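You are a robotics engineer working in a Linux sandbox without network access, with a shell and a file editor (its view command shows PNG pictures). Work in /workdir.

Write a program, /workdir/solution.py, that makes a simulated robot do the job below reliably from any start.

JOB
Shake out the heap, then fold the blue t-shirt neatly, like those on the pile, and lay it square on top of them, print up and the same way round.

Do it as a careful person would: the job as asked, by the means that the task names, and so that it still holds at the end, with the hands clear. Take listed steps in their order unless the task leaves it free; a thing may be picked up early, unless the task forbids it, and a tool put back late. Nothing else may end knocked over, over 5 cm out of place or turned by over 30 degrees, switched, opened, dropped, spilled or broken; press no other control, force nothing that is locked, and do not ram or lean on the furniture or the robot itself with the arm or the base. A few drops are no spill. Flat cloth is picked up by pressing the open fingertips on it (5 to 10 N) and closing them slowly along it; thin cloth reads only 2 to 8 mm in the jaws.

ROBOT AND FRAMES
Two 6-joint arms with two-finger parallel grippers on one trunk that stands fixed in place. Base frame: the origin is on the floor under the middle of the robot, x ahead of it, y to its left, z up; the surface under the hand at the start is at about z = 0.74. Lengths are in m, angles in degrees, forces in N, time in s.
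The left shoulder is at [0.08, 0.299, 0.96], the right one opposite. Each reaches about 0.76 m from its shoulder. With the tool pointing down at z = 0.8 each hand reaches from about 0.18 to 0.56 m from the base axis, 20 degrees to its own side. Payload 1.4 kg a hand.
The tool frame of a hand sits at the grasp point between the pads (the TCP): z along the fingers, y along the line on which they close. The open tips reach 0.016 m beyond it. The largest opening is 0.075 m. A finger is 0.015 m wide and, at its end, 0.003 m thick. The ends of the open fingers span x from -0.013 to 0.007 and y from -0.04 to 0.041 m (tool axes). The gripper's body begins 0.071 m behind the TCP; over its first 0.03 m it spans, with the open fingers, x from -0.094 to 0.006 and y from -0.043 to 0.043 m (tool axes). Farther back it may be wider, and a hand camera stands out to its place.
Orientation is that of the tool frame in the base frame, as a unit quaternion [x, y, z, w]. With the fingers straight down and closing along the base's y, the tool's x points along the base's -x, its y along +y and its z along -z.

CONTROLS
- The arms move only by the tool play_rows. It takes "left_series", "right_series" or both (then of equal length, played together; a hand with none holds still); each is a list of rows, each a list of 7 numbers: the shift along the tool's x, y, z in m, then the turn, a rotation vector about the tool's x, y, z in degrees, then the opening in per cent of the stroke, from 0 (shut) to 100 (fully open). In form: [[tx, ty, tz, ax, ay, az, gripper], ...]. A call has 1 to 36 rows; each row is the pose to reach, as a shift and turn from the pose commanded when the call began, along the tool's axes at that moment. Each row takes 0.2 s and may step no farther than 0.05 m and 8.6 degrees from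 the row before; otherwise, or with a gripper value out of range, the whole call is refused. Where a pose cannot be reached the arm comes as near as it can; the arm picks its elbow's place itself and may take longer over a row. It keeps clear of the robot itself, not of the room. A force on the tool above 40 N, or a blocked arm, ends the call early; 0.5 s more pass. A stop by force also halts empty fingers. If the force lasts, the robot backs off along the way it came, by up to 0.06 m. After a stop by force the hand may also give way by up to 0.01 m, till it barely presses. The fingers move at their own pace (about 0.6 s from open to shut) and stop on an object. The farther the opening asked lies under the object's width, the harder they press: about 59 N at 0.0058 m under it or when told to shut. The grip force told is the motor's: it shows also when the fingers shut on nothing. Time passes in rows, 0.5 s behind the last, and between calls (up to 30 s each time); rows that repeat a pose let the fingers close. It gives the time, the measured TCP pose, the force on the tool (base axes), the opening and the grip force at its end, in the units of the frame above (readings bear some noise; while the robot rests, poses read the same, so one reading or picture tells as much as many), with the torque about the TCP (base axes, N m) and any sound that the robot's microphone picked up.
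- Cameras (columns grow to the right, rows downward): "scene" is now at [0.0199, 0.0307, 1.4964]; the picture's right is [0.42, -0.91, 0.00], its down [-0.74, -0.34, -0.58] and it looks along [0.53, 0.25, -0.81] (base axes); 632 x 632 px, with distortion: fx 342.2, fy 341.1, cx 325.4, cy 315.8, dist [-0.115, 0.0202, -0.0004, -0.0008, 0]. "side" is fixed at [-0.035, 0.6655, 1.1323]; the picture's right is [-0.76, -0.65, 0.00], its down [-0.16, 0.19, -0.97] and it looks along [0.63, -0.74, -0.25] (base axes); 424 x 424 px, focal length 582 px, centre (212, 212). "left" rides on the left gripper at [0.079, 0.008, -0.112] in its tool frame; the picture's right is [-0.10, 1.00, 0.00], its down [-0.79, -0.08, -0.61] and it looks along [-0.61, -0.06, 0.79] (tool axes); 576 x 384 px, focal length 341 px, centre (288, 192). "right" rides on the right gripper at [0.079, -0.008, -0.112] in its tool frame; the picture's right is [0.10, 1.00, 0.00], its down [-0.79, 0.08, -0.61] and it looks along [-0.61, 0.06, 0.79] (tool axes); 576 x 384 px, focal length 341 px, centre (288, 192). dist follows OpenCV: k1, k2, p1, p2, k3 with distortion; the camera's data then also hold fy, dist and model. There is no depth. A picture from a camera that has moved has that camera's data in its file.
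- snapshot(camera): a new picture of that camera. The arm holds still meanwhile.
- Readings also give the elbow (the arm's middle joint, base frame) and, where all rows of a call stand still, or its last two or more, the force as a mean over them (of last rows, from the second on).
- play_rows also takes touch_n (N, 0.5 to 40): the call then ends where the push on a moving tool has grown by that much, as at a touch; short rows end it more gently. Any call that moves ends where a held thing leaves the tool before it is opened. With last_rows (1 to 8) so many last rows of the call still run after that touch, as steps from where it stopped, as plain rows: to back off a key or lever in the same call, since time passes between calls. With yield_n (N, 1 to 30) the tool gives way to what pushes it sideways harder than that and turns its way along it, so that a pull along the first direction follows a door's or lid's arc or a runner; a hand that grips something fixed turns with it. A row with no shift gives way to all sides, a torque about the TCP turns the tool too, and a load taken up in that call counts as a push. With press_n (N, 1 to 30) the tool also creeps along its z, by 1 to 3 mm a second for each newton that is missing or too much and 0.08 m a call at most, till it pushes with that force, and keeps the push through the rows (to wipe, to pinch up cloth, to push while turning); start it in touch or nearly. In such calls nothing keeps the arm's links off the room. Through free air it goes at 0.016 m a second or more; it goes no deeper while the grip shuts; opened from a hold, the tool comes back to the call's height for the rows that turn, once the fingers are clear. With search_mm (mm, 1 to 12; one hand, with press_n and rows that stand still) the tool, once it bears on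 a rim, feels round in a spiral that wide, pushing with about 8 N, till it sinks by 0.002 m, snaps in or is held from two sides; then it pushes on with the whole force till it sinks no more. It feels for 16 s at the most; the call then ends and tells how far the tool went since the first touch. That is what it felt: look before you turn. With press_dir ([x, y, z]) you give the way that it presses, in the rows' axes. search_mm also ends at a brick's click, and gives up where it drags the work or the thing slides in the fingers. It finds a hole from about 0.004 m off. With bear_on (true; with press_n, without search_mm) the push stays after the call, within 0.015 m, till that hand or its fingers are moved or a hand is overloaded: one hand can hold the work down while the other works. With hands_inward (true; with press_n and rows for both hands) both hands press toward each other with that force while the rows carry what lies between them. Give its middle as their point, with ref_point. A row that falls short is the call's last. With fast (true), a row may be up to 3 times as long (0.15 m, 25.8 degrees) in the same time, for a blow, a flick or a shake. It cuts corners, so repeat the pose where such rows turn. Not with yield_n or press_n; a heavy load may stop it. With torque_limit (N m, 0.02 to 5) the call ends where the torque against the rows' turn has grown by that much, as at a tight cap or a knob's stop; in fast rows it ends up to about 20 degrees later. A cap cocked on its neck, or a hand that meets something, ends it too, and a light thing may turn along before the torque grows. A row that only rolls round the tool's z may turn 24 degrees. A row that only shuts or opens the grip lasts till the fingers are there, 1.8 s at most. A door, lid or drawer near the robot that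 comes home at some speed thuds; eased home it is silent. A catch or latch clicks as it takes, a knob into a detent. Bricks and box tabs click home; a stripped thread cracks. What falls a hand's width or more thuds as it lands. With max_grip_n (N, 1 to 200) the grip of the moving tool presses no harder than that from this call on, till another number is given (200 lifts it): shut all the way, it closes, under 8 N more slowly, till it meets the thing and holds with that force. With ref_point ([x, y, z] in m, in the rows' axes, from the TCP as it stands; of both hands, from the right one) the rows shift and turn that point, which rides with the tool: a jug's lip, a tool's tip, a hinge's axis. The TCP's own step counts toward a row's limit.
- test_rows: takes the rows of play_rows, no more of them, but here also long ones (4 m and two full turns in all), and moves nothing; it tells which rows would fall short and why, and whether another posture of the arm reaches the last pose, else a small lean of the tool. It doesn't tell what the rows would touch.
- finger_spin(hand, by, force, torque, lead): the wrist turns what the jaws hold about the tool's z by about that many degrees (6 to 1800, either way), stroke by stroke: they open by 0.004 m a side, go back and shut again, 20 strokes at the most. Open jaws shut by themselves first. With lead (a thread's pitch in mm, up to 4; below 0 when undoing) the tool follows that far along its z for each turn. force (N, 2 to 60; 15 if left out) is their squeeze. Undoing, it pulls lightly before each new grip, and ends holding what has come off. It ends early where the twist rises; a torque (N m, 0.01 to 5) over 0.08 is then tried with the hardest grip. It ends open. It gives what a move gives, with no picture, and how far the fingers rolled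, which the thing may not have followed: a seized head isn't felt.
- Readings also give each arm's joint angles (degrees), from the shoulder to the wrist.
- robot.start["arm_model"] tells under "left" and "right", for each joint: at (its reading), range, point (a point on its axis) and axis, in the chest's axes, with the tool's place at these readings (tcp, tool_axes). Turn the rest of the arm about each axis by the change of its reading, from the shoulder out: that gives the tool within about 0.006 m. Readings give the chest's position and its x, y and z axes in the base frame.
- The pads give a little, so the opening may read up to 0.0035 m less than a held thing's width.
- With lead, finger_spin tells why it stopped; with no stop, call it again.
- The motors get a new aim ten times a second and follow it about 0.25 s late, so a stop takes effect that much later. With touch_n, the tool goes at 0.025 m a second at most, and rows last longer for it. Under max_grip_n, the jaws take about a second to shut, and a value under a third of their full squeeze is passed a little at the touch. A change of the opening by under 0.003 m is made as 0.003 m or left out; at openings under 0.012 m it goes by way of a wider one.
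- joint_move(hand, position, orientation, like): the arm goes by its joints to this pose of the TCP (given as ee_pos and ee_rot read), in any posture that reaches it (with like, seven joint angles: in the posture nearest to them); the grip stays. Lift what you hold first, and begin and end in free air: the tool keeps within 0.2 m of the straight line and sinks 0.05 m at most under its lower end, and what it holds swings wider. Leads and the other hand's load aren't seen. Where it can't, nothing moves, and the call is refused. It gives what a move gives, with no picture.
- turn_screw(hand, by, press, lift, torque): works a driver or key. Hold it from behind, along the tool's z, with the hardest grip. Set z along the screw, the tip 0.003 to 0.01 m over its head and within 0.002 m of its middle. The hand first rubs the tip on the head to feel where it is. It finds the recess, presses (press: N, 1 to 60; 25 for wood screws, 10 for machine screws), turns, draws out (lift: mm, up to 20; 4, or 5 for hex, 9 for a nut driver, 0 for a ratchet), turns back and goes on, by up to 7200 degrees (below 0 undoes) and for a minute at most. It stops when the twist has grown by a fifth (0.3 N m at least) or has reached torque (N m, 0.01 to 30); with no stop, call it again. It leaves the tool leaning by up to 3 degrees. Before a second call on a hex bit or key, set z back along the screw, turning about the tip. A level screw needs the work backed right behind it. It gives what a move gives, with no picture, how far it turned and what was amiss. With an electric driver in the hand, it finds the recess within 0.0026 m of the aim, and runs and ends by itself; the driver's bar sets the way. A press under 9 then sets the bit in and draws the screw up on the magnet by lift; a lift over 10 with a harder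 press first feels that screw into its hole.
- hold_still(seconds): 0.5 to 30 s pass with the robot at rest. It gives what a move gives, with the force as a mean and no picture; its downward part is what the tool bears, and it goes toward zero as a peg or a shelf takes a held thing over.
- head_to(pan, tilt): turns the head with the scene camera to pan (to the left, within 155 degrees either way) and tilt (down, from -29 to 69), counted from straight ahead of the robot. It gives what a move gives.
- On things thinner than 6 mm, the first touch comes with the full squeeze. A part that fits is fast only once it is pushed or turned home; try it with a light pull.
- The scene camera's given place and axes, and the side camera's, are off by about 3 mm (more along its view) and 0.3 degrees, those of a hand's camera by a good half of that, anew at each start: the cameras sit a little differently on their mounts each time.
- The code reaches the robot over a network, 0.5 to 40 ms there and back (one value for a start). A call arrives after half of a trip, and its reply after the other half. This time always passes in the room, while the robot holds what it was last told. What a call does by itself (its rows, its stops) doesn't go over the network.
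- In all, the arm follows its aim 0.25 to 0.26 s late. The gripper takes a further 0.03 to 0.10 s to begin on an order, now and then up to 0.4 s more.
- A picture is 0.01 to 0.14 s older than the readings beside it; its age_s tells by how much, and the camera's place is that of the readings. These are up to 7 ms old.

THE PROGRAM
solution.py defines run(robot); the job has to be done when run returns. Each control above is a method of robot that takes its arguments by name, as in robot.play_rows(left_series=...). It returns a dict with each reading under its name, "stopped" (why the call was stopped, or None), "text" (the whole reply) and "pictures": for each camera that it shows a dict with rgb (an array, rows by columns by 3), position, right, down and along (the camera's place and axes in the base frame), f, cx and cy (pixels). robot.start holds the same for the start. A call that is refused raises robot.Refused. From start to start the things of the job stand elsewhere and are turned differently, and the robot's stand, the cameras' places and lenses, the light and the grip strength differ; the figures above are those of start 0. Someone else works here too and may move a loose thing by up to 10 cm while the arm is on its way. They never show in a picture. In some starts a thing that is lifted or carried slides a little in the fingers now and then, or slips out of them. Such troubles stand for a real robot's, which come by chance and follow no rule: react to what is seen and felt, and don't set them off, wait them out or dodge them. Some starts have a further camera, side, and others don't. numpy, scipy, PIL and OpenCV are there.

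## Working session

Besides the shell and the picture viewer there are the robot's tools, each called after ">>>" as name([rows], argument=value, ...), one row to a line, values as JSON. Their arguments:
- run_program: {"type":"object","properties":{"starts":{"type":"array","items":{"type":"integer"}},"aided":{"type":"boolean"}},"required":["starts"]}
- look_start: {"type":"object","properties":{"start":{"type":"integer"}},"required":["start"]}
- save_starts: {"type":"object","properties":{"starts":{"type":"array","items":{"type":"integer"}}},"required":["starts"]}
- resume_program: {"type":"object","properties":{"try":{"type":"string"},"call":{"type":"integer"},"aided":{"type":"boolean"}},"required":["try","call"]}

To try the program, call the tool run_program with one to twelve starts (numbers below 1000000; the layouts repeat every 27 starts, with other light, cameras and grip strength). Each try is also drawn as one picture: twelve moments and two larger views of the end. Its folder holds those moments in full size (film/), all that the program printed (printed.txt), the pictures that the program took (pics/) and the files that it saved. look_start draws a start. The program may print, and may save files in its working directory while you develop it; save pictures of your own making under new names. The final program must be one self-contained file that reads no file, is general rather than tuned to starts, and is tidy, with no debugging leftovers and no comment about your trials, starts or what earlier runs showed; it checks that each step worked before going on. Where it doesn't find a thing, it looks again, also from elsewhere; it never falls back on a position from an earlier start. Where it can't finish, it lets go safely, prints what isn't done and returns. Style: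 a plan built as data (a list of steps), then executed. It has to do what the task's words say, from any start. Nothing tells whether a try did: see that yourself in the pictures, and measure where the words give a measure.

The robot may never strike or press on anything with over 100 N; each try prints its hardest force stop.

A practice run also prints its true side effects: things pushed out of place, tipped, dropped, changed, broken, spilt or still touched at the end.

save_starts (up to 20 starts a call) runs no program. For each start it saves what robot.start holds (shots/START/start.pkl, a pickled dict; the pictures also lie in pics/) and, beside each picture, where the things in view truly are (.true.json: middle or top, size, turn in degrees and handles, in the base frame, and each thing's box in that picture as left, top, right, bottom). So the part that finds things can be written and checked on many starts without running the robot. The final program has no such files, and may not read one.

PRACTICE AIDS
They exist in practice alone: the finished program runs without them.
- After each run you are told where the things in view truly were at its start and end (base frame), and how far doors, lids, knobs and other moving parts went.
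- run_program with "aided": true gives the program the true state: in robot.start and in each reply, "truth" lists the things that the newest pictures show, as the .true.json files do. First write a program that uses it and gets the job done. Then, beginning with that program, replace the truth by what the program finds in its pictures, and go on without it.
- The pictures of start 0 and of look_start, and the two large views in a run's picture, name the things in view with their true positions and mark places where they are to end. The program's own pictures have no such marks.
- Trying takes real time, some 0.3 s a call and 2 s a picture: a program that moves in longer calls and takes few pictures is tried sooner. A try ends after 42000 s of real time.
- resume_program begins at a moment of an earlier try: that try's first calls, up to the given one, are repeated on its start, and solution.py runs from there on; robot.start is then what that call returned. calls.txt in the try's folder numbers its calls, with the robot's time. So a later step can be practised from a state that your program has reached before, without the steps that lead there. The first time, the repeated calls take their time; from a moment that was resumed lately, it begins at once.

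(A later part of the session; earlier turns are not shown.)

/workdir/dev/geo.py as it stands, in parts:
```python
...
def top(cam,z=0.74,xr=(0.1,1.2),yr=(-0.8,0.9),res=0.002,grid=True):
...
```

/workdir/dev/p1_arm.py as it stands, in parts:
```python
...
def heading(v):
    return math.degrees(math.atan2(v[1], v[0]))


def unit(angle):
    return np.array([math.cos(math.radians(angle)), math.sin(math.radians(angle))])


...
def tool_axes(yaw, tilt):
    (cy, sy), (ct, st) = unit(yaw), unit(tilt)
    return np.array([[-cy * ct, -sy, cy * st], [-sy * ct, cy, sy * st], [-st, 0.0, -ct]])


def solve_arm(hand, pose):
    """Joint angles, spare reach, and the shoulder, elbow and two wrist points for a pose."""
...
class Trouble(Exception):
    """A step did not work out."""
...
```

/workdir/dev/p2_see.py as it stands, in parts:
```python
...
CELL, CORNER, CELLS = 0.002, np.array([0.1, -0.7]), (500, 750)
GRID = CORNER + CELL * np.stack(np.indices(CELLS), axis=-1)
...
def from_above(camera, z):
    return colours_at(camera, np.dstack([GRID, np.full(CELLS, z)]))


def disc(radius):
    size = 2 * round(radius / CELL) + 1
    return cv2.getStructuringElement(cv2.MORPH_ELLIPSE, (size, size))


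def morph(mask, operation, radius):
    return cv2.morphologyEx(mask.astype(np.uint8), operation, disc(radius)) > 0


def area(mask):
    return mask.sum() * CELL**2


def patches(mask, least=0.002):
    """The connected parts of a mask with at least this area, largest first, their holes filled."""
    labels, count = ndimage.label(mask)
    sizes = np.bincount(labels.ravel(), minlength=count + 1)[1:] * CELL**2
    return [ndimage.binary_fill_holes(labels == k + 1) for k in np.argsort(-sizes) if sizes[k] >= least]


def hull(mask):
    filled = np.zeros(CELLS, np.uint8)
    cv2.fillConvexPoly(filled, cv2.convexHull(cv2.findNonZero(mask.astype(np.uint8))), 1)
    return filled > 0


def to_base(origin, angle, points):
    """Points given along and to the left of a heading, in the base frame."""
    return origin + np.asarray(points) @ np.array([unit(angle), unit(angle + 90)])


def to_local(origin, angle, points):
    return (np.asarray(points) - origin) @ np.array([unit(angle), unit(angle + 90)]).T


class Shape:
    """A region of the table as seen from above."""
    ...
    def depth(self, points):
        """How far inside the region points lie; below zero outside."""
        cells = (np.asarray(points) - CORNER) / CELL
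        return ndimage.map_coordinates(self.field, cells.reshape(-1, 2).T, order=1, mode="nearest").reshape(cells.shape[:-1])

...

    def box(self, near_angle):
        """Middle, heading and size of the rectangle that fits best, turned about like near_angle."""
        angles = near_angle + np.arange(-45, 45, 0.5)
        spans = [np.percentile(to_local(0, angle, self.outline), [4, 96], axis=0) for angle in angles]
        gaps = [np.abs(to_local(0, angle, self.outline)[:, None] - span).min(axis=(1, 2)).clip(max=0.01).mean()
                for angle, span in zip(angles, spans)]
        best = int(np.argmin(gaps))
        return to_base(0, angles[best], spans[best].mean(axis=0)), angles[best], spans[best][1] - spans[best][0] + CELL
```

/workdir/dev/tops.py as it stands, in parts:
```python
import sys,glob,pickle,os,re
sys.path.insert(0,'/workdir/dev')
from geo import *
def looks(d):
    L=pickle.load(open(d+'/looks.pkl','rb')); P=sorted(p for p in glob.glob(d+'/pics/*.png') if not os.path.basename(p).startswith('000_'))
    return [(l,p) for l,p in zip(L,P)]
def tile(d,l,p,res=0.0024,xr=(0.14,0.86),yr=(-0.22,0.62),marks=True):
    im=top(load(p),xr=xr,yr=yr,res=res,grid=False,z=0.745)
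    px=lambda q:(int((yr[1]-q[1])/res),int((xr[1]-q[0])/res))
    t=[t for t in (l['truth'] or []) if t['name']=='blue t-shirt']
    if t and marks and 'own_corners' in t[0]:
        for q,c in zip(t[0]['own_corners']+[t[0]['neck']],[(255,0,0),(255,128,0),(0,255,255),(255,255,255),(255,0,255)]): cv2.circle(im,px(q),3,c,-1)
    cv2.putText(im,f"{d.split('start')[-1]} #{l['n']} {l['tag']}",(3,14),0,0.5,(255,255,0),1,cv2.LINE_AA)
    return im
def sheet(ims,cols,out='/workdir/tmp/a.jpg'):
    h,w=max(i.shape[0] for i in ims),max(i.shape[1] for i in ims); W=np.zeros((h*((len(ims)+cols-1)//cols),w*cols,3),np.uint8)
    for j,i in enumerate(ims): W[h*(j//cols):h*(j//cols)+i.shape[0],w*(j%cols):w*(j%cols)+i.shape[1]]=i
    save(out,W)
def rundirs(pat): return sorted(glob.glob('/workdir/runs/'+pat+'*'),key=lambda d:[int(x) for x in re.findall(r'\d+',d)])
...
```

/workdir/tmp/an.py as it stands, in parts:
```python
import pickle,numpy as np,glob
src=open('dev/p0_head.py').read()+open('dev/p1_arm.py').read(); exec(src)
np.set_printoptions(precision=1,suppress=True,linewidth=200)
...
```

View /workdir/tmp/a.jpg

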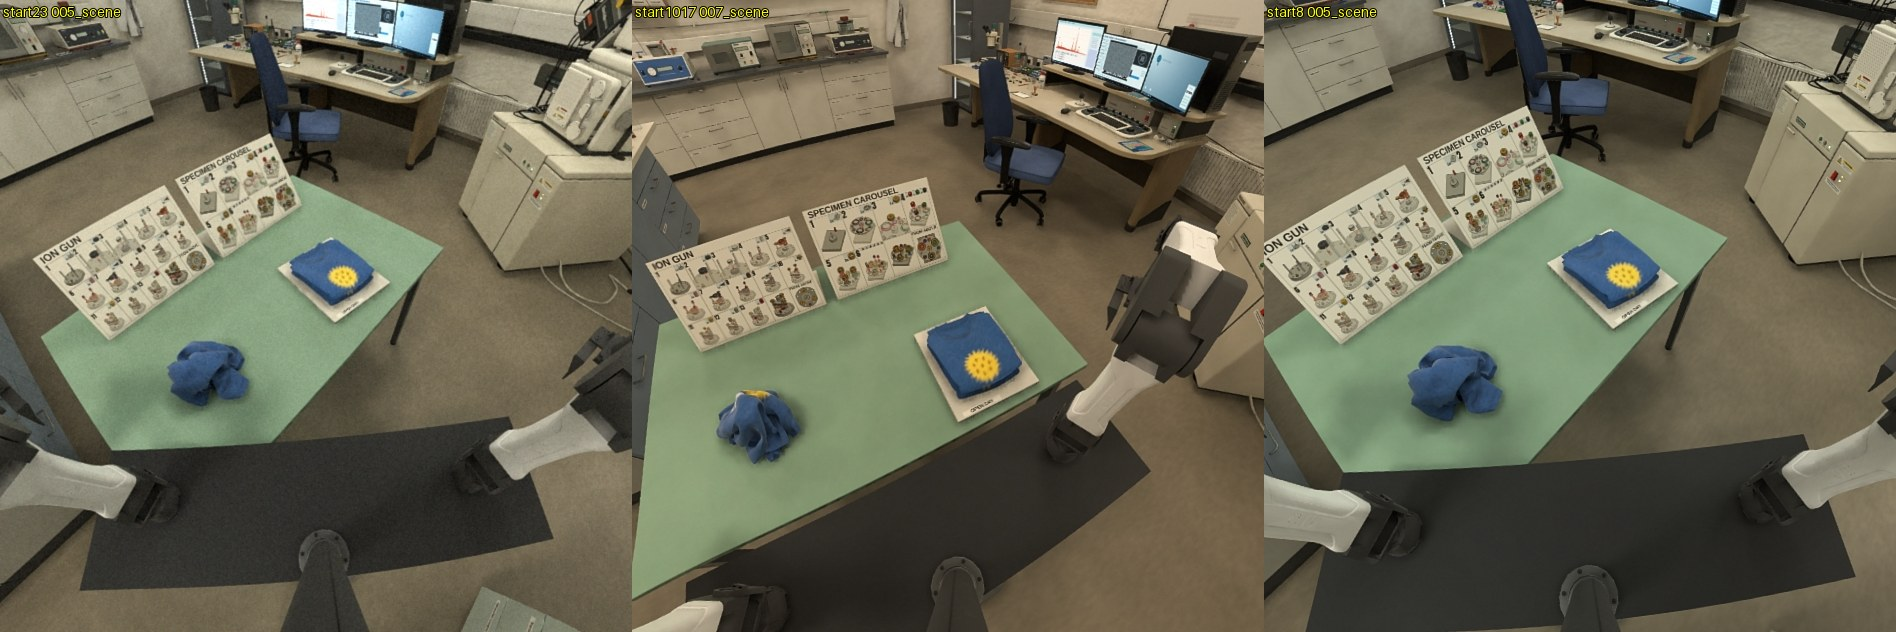

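```bash
cd /workdir; cat >> dev/p2_see.py <<'E'


def cloth_in(colours, free):
    """Blue cloth together with its print."""
    ink = colours["yellow"] | (colours["white"] & free)
    return morph(colours["blue"] | (morph(colours["blue"] | ink, cv2.MORPH_CLOSE, 0.008) & morph(ink, cv2.MORPH_DILATE, 0.008)),
                 cv2.MORPH_OPEN, 0.003)


class Table:
    """The table top, the pile on it and the free room beside the pile."""

    def __init__(self, camera):
        colours = from_above(camera, TABLE)
        greens = patches(morph(colours["green"], cv2.MORPH_OPEN, 0.004), 0.1)
        if not greens:
            raise Trouble("the table is not in sight")
        self.top = hull(greens[0])
        self.pile = self.find_pile(camera)
        taken = morph(self.top & colours["white"], cv2.MORPH_OPEN, 0.003)
        cloth = morph(cloth_in(colours, False) & self.top, cv2.MORPH_DILATE, 0.006)
        open_top = morph((colours["green"] | cloth) & self.top & ~taken, cv2.MORPH_OPEN, 0.004)
        self.board = np.all(np.abs(to_local(*self.pile, GRID) + [0.008, 0]) < BOARD / 2 + 0.004, axis=-1)
        behind_pile = np.all(np.abs(to_local(*self.pile, GRID)) < BOARD / 2 + 0.07, axis=-1) & ~colours["green"]
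        self.taken = self.board | (behind_pile & hull(self.pile_seen(cloth)))
        self.free = Shape(patches(open_top | self.taken, 0.1)[0] & ~self.taken)

    def pile_seen(self, cloth):
        return min(patches(cloth, 0.015), key=lambda patch: np.linalg.norm(GRID[patch].mean(axis=0) - self.pile[0]))

    def find_pile(self, camera):
        """Middle and collar heading of the stack of blue cloth that has a white board round it."""
        colours, found = from_above(camera, PILE_TOP - 0.021), []
        for patch in patches(cloth_in(colours, False) & morph(self.top, cv2.MORPH_DILATE, 0.03), 0.03):
            rim = morph(patch, cv2.MORPH_DILATE, 0.02) & ~patch
            sun = colours["yellow"] & patch
            if colours["white"][rim].mean() > 0.2 and area(sun) > 0.002:
                shape = Shape(patch)
                middle, angle, size = shape.box(heading(shape.points.mean(axis=0) - GRID[sun].mean(axis=0)))
                if np.all(np.abs(size - FOLDED) < 0.04):
                    found.append((middle + 0.002 * unit(angle), angle))
        if not found:
            raise Trouble("the pile is not in sight")
        return found[0]

    def shirt(self, camera, z=TABLE + 0.004):
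        """The loose shirt, and the area of print that it shows."""
        colours = from_above(camera, z)
        room = morph(self.top, cv2.MORPH_DILATE, 0.03) & ~morph(self.taken, cv2.MORPH_DILATE, 0.004)
        parts = patches(cloth_in(colours, self.free.field > 0.012) & room, 0.008)
        parts = [part for part in parts if self.top[part].mean() > 0.5]
        if not parts:
            raise Trouble("the shirt is not in sight")
        shirt = Shape(parts[0])
        shirt.sun = GRID[colours["yellow"] & shirt.mask]
        shirt.letters = GRID[colours["white"] & (shirt.field > 0.006)]
        return shirt


class Template:
    """A stretch of outline that has the cloth on its left."""

    def __init__(self, corners):
        corners = np.array(corners, float)
        points, normals = [], []
        for a, b in zip(corners, corners[1:]):
            count = max(2, round(np.linalg.norm(b - a) / 0.012))
            points += [a + (b - a) * (k + 0.5) / count for k in range(count)]
            normals += [unit(heading(b - a) + 90)] * count
        self.corners, self.points, self.inward = corners, np.array(points), np.array(normals)

    def misfit(self, shape, placings, cap):
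        """The mean gap, each at most cap, between outline and template for rows of (x, y, angle, side)."""
        placings = np.atleast_2d(placings)
        turn = np.radians(placings[:, 2:3])
        gap = 0.0
        for offset in (-0.006, 0.006):
            x, y = (self.points + offset * self.inward).T
            y = y * placings[:, 3:4]
            placed = np.stack([placings[:, 0:1] + x * np.cos(turn) - y * np.sin(turn),
                               placings[:, 1:2] + x * np.sin(turn) + y * np.cos(turn)], axis=-1)
            gap = gap + np.abs(shape.depth(placed) - offset) / 2
        return np.minimum(gap, cap).mean(axis=1)

    def matches(self, shape, anchor, count=6, cap=0.02):
        """The best placings (misfit, Placing), found by trying one corner all along the outline."""
        spots = shape.outline[::6]
        angle, side = (a.ravel() for a in np.meshgrid(np.arange(0, 360, 8.0), [1.0, -1.0]))
        lever = np.array([to_base(0, a, self.corners[anchor] * [1, s]) for a, s in zip(angle, side)])
        trials = np.array([np.column_stack([spot - lever, angle, side]) for spot in spots])
        scores = np.array([self.misfit(shape, trial, cap) for trial in trials])
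        left, found = scores.min(axis=1), []
        while len(found) < count and np.isfinite(left.min()):
            k = int(np.argmin(left))
            for mirrored in (side > 0, side < 0):
                found.append(self.refined(shape, trials[k][mirrored][np.argmin(scores[k][mirrored])], anchor, cap))
            left[np.linalg.norm(spots - spots[k], axis=1) < 0.05] = np.inf
        return sorted(found, key=lambda match: match[0])

    def refined(self, shape, best, anchor, cap):
        steps = np.array(list(np.ndindex(3, 3, 3))) - 1.0
        pivot = self.points.mean(axis=0) * [1, best[3]]
        for size in (1.0, 1.0, 0.5, 0.5, 0.25, 0.25, 0.12):
            angles = best[2] + 4 * size * steps[:, 2]
            places = to_base(best[:2], best[2], pivot) + 0.006 * size * steps[:, :2] - [to_base(0, a, pivot) for a in angles]
            trials = np.column_stack([places, angles, np.full(len(steps), best[3])])
            scores = self.misfit(shape, trials, cap)
            best = trials[np.argmin(scores)]
        return float(scores.min()), Placing(best[:2], best[2], best[3])


class Placing:
    """Where the shirt's own coordinates (down from the collar, out to one side) lie on the table."""

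    def __init__(self, origin, angle, side):
        self.origin, self.angle, self.side = np.array(origin), float(angle), float(side)

    def at(self, points):
        return to_base(self.origin, self.angle, np.asarray(points) * [1, self.side])

    def own(self, points):
        return to_local(self.origin, self.angle, points) * [1, self.side]


BACK_NECK, COLLAR, SEAM = (0.02, 0.0), (0.0, 0.057), (0.04, 0.152)
CUFF_TOP, CUFF_LOW, ARMPIT, HEM = (0.125, 0.262), (0.21, 0.2), (0.195, 0.17), (0.47, 0.17)
LENGTH, HALF_WIDTH = HEM
SLEEVE = Template([(0.225, 0.17), ARMPIT, CUFF_LOW, CUFF_TOP, (0.075, 0.197)])
BODY = Template([(0.25, -HALF_WIDTH), (LENGTH, -HALF_WIDTH), HEM, (0.25, HALF_WIDTH)])
SIDE = Template([(LENGTH, 0.0), HEM, ARMPIT, CUFF_LOW, CUFF_TOP, SEAM, COLLAR, BACK_NECK])
E
cat > dev/p0_head.py <<'E'
import math

import cv2
import numpy as np
from scipy import ndimage
from scipy.spatial.transform import Rotation

TABLE, PILE_TOP = 0.74, 0.793
FOLDED, BOARD = np.array([0.244, 0.215]), np.array([0.30, 0.25])
HANDS = ("left", "right")


E
cat > dev/lab.py <<'E'
import sys,time; sys.path.insert(0,'/workdir/dev')
from tops import looks,sheet,rundirs,glob,pickle,os,re
import geo
def load(p):
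    cam=geo.load(p); return {a:(np.array(b) if isinstance(b,list) else b) for a,b in cam.items()}
exec(''.join(open('/workdir/dev/'+f).read() for f in ('p0_head.py','p1_arm.py','p2_see.py')))
np.set_printoptions(precision=3,suppress=True,linewidth=200)
class Canvas:
    def __init__(s,cam,xr=(0.14,0.86),yr=(-0.22,0.62),res=0.0026,z=0.744,text=''):
        s.im=geo.top(cam,xr=xr,yr=yr,res=res,grid=False,z=z); s.xr,s.yr,s.res=xr,yr,res; s.row=14
        if text: s.text(text)
    def px(s,q): q=np.asarray(q); return np.stack([(s.yr[1]-q[...,1])/s.res,(s.xr[1]-q[...,0])/s.res],-1).round().astype(np.int32)
    def line(s,Q,c,closed=False): cv2.polylines(s.im,[s.px(Q)],closed,c,1,cv2.LINE_AA)
    def dot(s,q,c,r=3): cv2.circle(s.im,tuple(map(int,s.px(np.asarray(q)[:2]))),r,c,-1)
    def text(s,t,c=(255,255,0)): cv2.putText(s.im,t,(3,s.row),0,0.45,c,1,cv2.LINE_AA); s.row+=15
    def truth(s,l):
        t=[t for t in (l['truth'] or []) if t['name']=='blue t-shirt']
        if t:
            for q,c in zip(t[0]['own_corners']+[t[0]['neck']],[(255,0,0),(255,128,0),(0,255,255),(255,255,255),(255,0,255)]): s.dot(q,c)
E
cat > tmp/v.py <<'E'
exec(open('/workdir/dev/lab.py').read())
ims=[]; tabs={}
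for d in rundirs('009'):
    cam=load(sorted(glob.glob(d+'/pics/*scene.png'))[2]); t=time.time(); T=Table(cam); S=T.shirt(cam); t=time.time()-t
    c=Canvas(cam,(0.1,1.1),(-0.7,0.8),0.004,0.74,d.split('start')[-1]+' %.2fs'%t)
    for k in cv2.findContours(T.free.mask.astype(np.uint8),cv2.RETR_LIST,cv2.CHAIN_APPROX_NONE)[0]: c.line(CORNER+CELL*k[:,0,::-1],(255,0,0),True)
    c.line(S.outline,(0,255,255),True); c.line(to_base(*T.pile,np.array([[1,1],[1,-1],[-1,-1],[-1,1]])*FOLDED/2),(255,255,0),True)
    ims.append(c.im); print(d,T.pile)
sheet(ims,4)
E
python3 tmp/v.py
```

```text
/workdir/runs/009_start8 (array([ 0.707, -0.127]), np.float64(34.8377696562714))
/workdir/runs/009_start13 (array([ 0.728, -0.139]), np.float64(45.007858257693265))
/workdir/runs/009_start15 (array([ 0.737, -0.144]), np.float64(57.718023232908905))
/workdir/runs/009_start23 (array([ 0.721, -0.089]), np.float64(35.71812054772212))
/workdir/runs/009_start25 (array([ 0.713, -0.127]), np.float64(52.803301810784305))
/workdir/runs/009_start1001 (array([ 0.431, -0.326]), np.float64(-22.696544518454292))
/workdir/runs/009_start1002 (array([ 0.491, -0.273]), np.float64(12.0327350130372))
/workdir/runs/009_start1004 (array([ 0.397, -0.277]), np.float64(-0.25888043151742757))
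/workdir/runs/009_start1005 (array([ 0.438, -0.327]), np.float64(-18.276172549984082))
/workdir/runs/009_start1010 (array([ 0.438, -0.287]), np.float64(9.944607166143975))
/workdir/runs/009_start1015 (array([ 0.499, -0.259]), np.float64(25.729218665293335))
/workdir/runs/009_start1017 (array([ 0.392, -0.284]), np.float64(0.041914416701231194))
```

View /workdir/tmp/a.jpg

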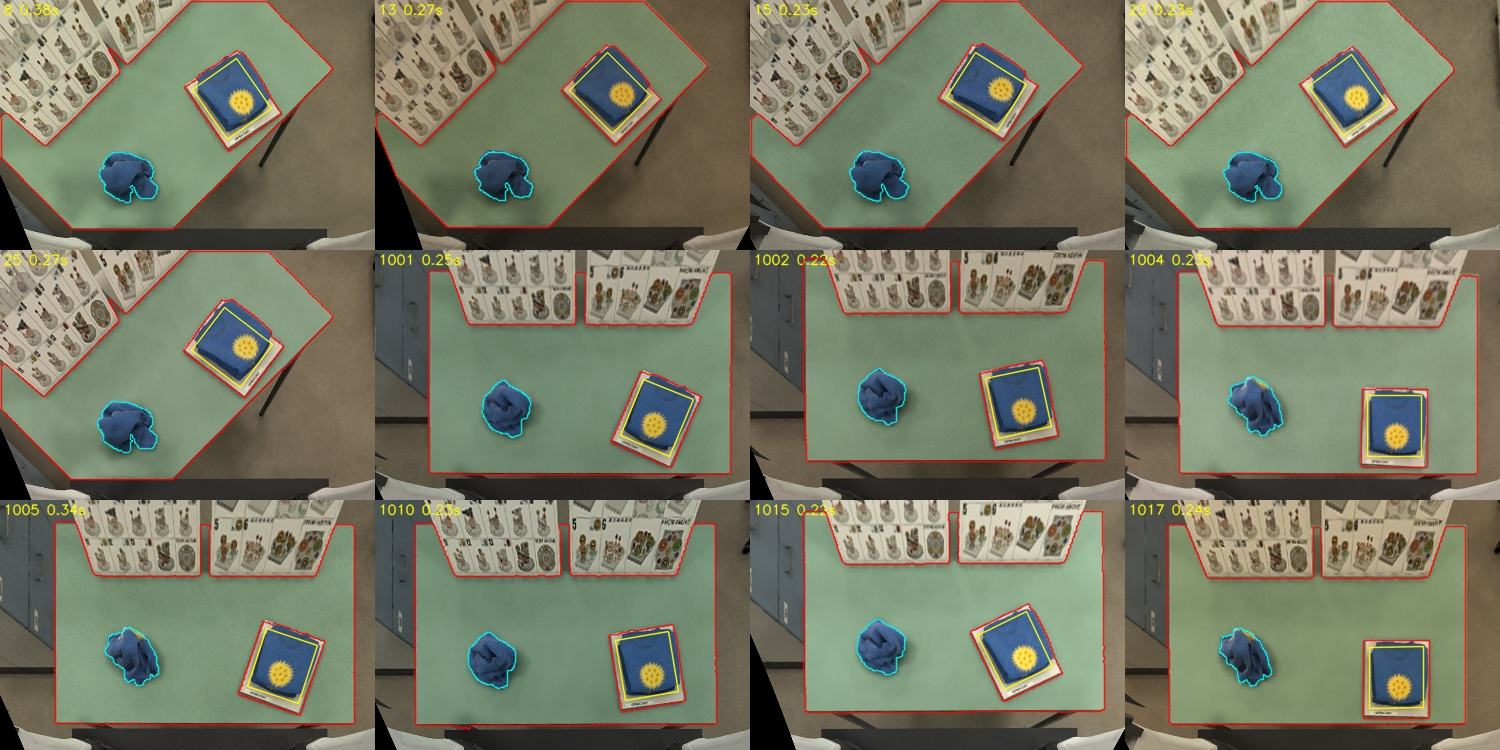

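```bash
cd /workdir; cat > tmp/v.py <<'E'
exec(open('/workdir/dev/lab.py').read())
ims=[]
for d in rundirs('005'):
    L=looks(d)
    try: T=Table(load(L[0][1]))
    except Trouble as e: print(d,e); continue
    for l,p in L:
        if l['tag']!='laid': continue
        cam=load(p); S=T.shirt(cam); c=Canvas(cam,text=d.split('start')[-1]+' #%d a=%.3f'%(l['n'],S.area)); c.truth(l)
        t=time.time()
        M=SLEEVE.matches(S,3); t=time.time()-t
        seen=[]
        for s,P in M:
            if any(np.linalg.norm(P.at(CUFF_TOP)-q)<0.13 for q in seen): continue
            seen.append(P.at(CUFF_TOP)); col=[(255,0,0),(255,160,0),(255,255,255)][len(seen)-1]
            c.line(P.at(SLEEVE.corners),col); c.text('%.1f'%(s*1000),col)
            if len(seen)==3: break
        s,P=BODY.matches(S,2,2)[0]; c.text('body %.1f'%(s*1000),(0,255,0))
        if s<0.008: c.line(P.at(BODY.corners),(0,255,0))
        s,P=SIDE.matches(S,1,2)[0]; c.text('side %.1f'%(s*1000),(0,255,255))
        if s<0.008: c.line(P.at(SIDE.corners),(0,255,255))
        ims.append(c.im)
print(t); sheet(ims,6)
E
python3 tmp/v.py
```

```text
0.02848505973815918
```

View /workdir/tmp/a.jpg

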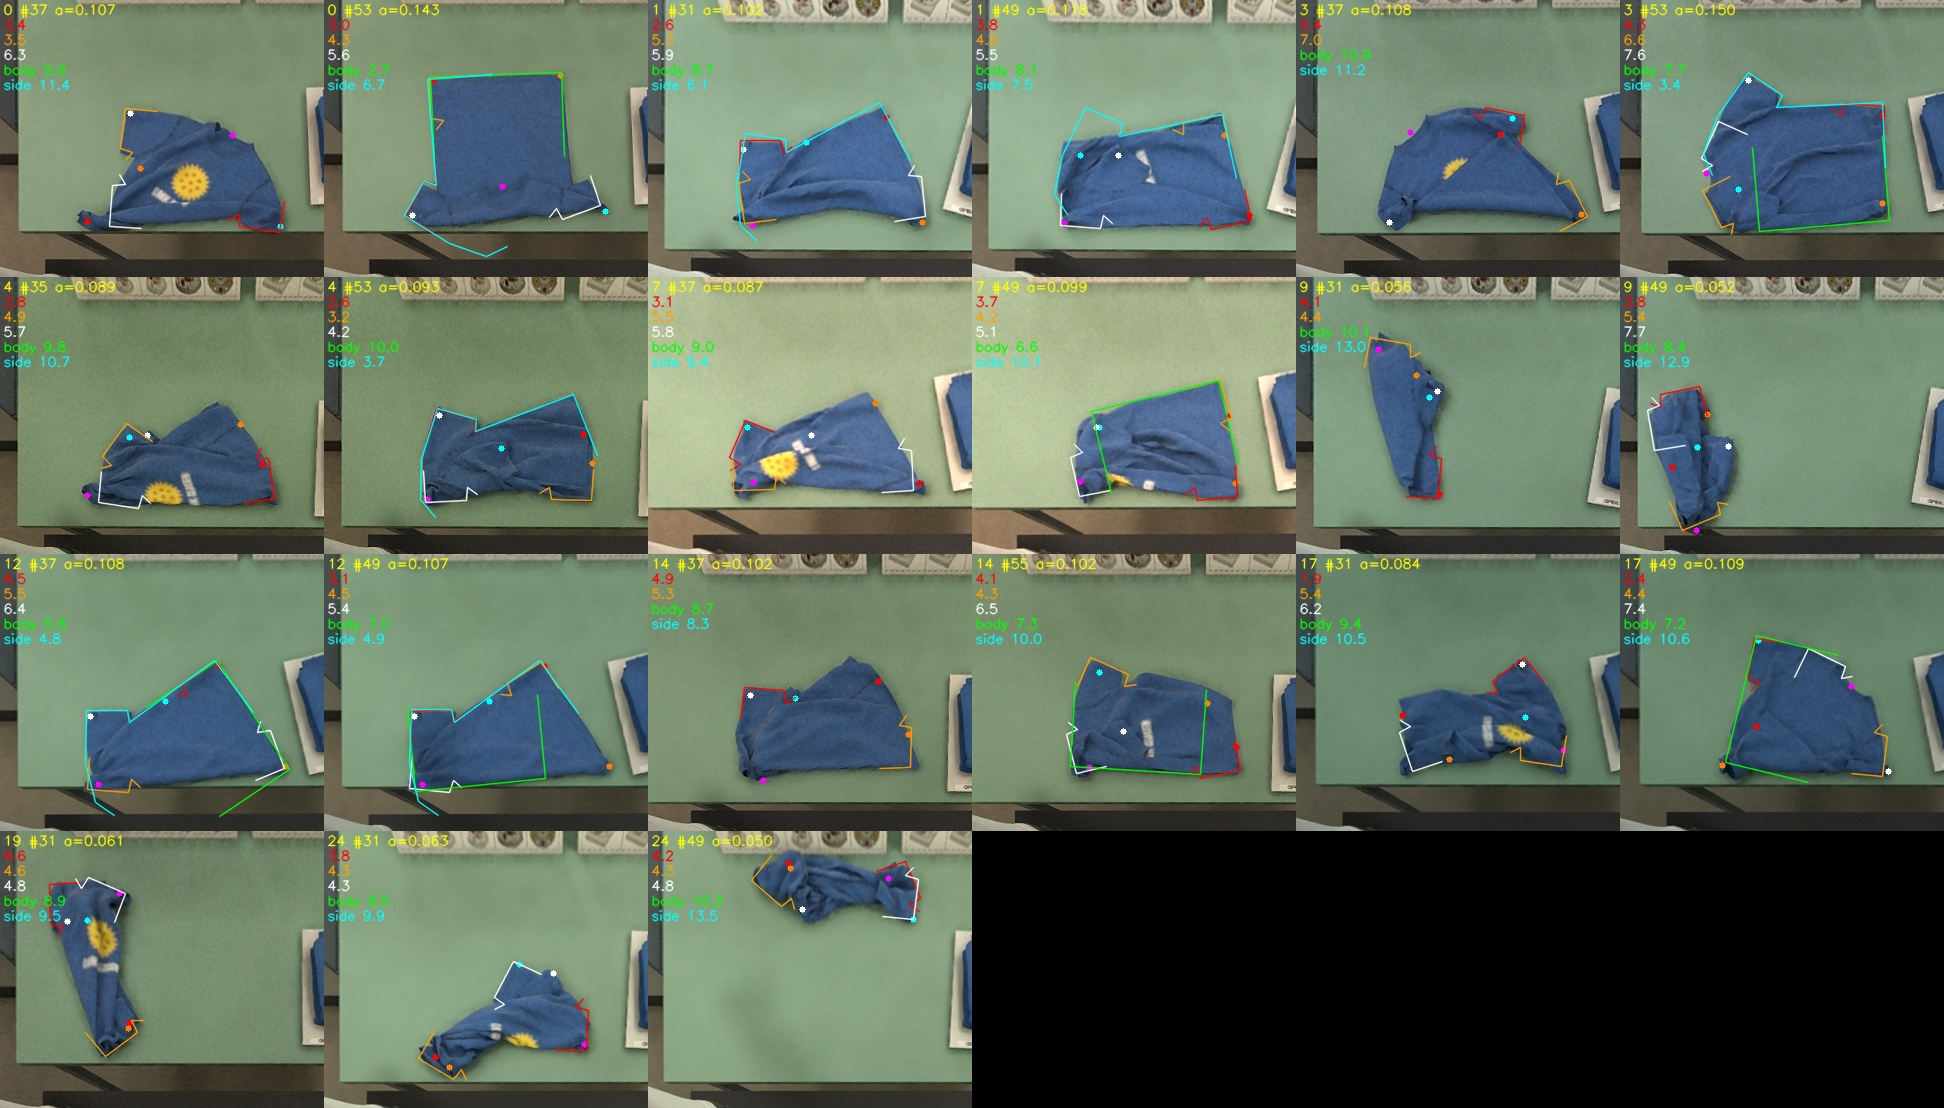

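```bash
cd /workdir; python3 - <<'E'
s=open('dev/p2_see.py').read()
s=s.replace('''    def box(self, near_angle):''','''    def sleeves(self, pinched):
        """Corners that have a notch at an armpit's distance, as (score, corner), best first."""
        cover = cv2.filter2D(self.mask.astype(np.float32), -1, disc(0.032) / disc(0.032).sum())
        bulge = 0.5 - cover[tuple(np.round((self.outline - CORNER) / CELL).astype(int).T)]
        clear = np.ones(len(bulge), bool)
        for point in pinched:
            clear &= np.linalg.norm(self.outline - point, axis=1) > 0.085
        corners = np.flatnonzero((bulge == ndimage.maximum_filter1d(bulge, 25, mode="wrap")) & (bulge > 0.07) & clear)
        found = []
        for k in corners:
            near = (k + np.arange(-90, 91)) % len(bulge)
            apart = np.linalg.norm(self.outline[near] - self.outline[k], axis=1)
            notch = (0.01 - bulge[near]).clip(0, 0.16) * clear[near] * np.exp(-((apart - 0.11) / 0.05) ** 2)
            found.append((float(100 * min(bulge[k], 0.2) * notch.max()), self.outline[k]))
        return sorted(found, key=lambda sleeve: -sleeve[0])

    def box(self, near_angle):''')
s=s.replace('''SLEEVE = Template([(0.225, 0.17), ARMPIT, CUFF_LOW, CUFF_TOP, (0.075, 0.197)])\n''','')
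open('dev/p2_see.py','w').write(s)
E
cat > tmp/v.py <<'E'
exec(open('/workdir/dev/lab.py').read())
ims=[]
for d in rundirs('005'):
    L=looks(d); M=pickle.load(open(d+'/moves.pkl','rb'))
    T=Table(load(L[0][1]))
    for l,p in L:
        if l['tag']!='laid': continue
        m=[m for m in M if m['n']==l['n']-2][0]; held=[m['rows'][-1][h][:2] for h in HANDS]
        cam=load(p); S=T.shirt(cam); c=Canvas(cam,text=d.split('start')[-1]+' #%d a=%.3f'%(l['n'],S.area)); c.truth(l)
        for (s,q),col in zip(S.sleeves(held),[(255,0,0),(255,160,0),(255,255,255)]):
            cv2.circle(c.im,tuple(map(int,c.px(q))),8,col,1); c.text('%.2f'%s,col)
        ims.append(c.im)
sheet(ims,6)
E
python3 tmp/v.py
```

```text
(no output)
```

View /workdir/tmp/a.jpg

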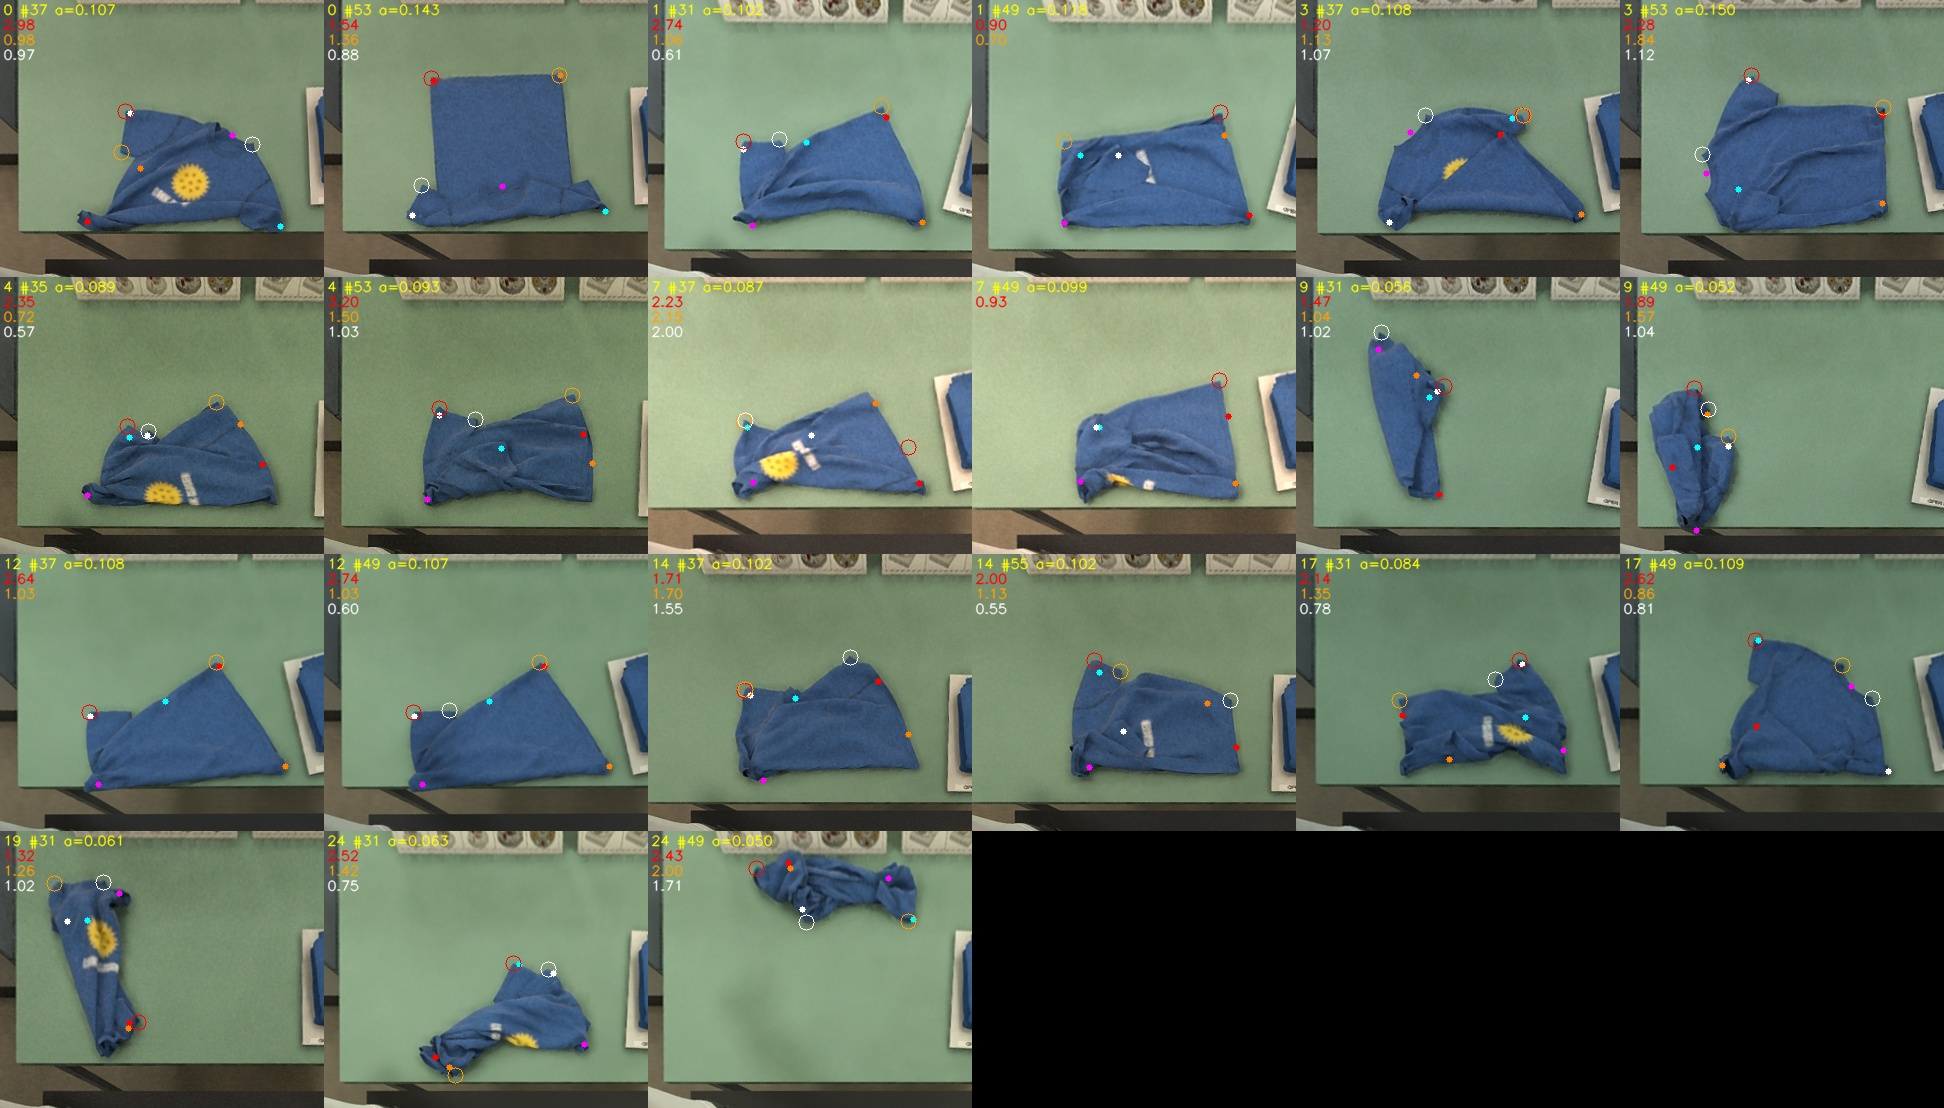

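```bash
cd /workdir; cat > tmp/an.py <<'E'
import pickle,numpy as np,collections,sys,re
from scipy.optimize import minimize, differential_evolution
exec(open('dev/p0_head.py').read()+open('dev/p1_arm.py').read())
np.set_printoptions(precision=3,suppress=True,linewidth=200)
Q=[q for q in pickle.load(open('runs/006_start10/pair.pkl','rb')) if 'other arm' in q[2] or 'every row' in q[2]]
bad=np.array(['other arm' in q[2] for q in Q]); print(len(Q),bad.sum())
L={h:np.array([solve_arm(h,q[0][h])[2] for q in Q]) for h in HANDS}
AX={h:np.array([tool_axes(*q[0][h][3:]) for q in Q]) for h in HANDS}; PP={h:np.array([q[0][h][:3] for q in Q]) for h in HANDS}
t=np.linspace(0,1,5)[None,:,None]
def gap(q):
    tool=np.array([[0,0,-0.005],[q[0],0,-0.045],[q[1],0,-0.09],[q[2],0,-0.13],[q[3],0,q[4]]])
    r=np.array([q[5]]*4+[q[6]]*2+[q[7]]*3+[q[8],q[9],q[10],q[11],q[12],q[13],q[14]])
    C={h:np.concatenate([L[h][:,0:1]+t*(L[h][:,1:2]-L[h][:,0:1]),L[h][:,1:2]+t*(L[h][:,2:3]-L[h][:,1:2]),L[h][:,3:],PP[h][:,None]+np.einsum('kj,nij->nki',tool,AX[h])],1)[:,4:] for h in HANDS}
    r=r[4:]
    return (np.linalg.norm(C['left'][:,:,None]-C['right'][:,None],axis=-1)-r[:,None]-r).min((1,2))
q0=np.array([-0.02,-0.044,-0.044,0.079,-0.112,0.04,0.05,0.04,0.05,0.05,0.025,0.04,0.06,0.05,0.025])
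def loss(q):
    g=gap(q)/0.005; s=np.where(bad,1,-1); return np.minimum(np.logaddexp(0,g*s),5).sum()+(((q-q0)/0.015)**2).sum()*0.5
o=minimize(loss,q0,method='Powell',options=dict(maxfev=4000,xtol=1e-3)); print(o.x,o.fun,loss(q0)); g=gap(o.x)
for lo in np.arange(-0.04,0.06,0.01):
    m=(g>=lo)&(g<lo+0.01); print(round(lo,2),m.sum(),bad[m].sum())
for i in np.flatnonzero(bad&(g>0.015))[:12]: print(round(g[i],3),Q[i][0],Q[i][2][:150])
E
python3 tmp/an.py
```

```text
699 308
[-0.019 -0.041 -0.044  0.057 -0.119  0.04   0.075  0.051  0.023  0.064  0.025  0.028  0.039  0.044  0.001] 217.38855459341488 528.1099867396158
-0.04 32 31
-0.03 60 55
-0.02 63 54
-0.01 57 40
0.0 59 17
0.01 69 10
0.02 58 5
0.03 61 2
0.04 59 0
0.05 28 0
0.037 {'left': array([ 0.359, -0.117,  1.   , 11.676, 49.057]), 'right': array([  0.347,  -0.275,   1.   , -56.427,   2.604])} left hand would fall short: row 1 (row 1: the arm would meet the other arm; short by 0.012 m and 1.0 degrees; another posture of the arm reaches the l
0.021 {'left': array([  0.412,   0.043,   0.85 , -69.248,   7.894]), 'right': array([  0.626,  -0.066,   0.85 , -13.036,  39.071])} left hand would fall short: row 1 (row 1: the arm would meet the other arm; short by 0.005 m and 1.0 degrees; another posture of the arm reaches the l
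0.023 {'left': array([  0.365,   0.038,   1.   , -97.962,  13.53 ]), 'right': array([ 0.522,  0.015,  1.   , 63.427, 38.755])} left hand would fall short: row 1 (row 1: the arm would meet the other arm; short by 0.004 m and 1.0 degrees; another posture of the arm reaches the l
0.024 {'left': array([ 0.326,  0.124,  0.85 , 29.652,  7.222]), 'right': array([ 0.515,  0.129,  0.85 , 61.572, 37.874])} left hand would fall short: row 1 (row 1: the arm would meet the other arm; short by 0.004 m and 1.0 degrees; another posture of the arm reaches the l
0.018 {'left': array([ 0.321, -0.021,  0.85 , 11.145, 10.439]), 'right': array([  0.295,  -0.146,   0.85 , -33.178,   3.582])} left hand would fall short: row 1 (row 1: the arm would meet the other arm; short by 0.004 m and 0.0 degrees; another posture of the arm reaches the l
0.026 {'left': array([  0.479,  -0.149,   1.   , -75.946,  50.724]), 'right': array([ 0.322, -0.107,  1.   , 81.05 , 19.77 ])} left hand would fall short: row 1 (row 1: the arm would meet the other arm; short by 0.011 m and 2.0 degrees; another posture of the arm reaches the l
0.03 {'left': array([ 0.6  ,  0.208,  0.85 , 48.974, 27.112]), 'right': array([ 0.419,  0.24 ,  0.85 , -8.323, 84.896])} left hand would fall short: row 1 (row 1: the arm would meet the other arm; short by 0.017 m and 3.0 degrees; another posture of the arm reaches the l
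0.019 {'left': array([ 0.554,  0.181,  0.755, 29.6  , 14.784]), 'right': array([ 0.293,  0.244,  0.755, 32.14 , 28.588])} left hand would fall short: row 1 (row 1: the arm would meet the other arm; short by 0.006 m and 0.0 degrees; another posture of the arm reaches the l
0.029 {'left': array([ 0.329,  0.12 ,  0.85 , 11.032,  1.417]), 'right': array([ 0.515,  0.158,  0.85 , 84.439, 51.54 ])} left hand would fall short: row 1 (row 1: the arm would meet the other arm; short by 0.007 m and 0.0 degrees; another posture of the arm reaches the l
0.016 {'left': array([ 0.614,  0.129,  1.   , 43.579, 66.1  ]), 'right': array([  0.405,  -0.011,   1.   , 103.833,  26.267])} left hand would fall short: row 1 (row 1: the arm would meet the other arm; short by 0.021 m and 4.0 degrees; another posture of the arm reaches the l
```

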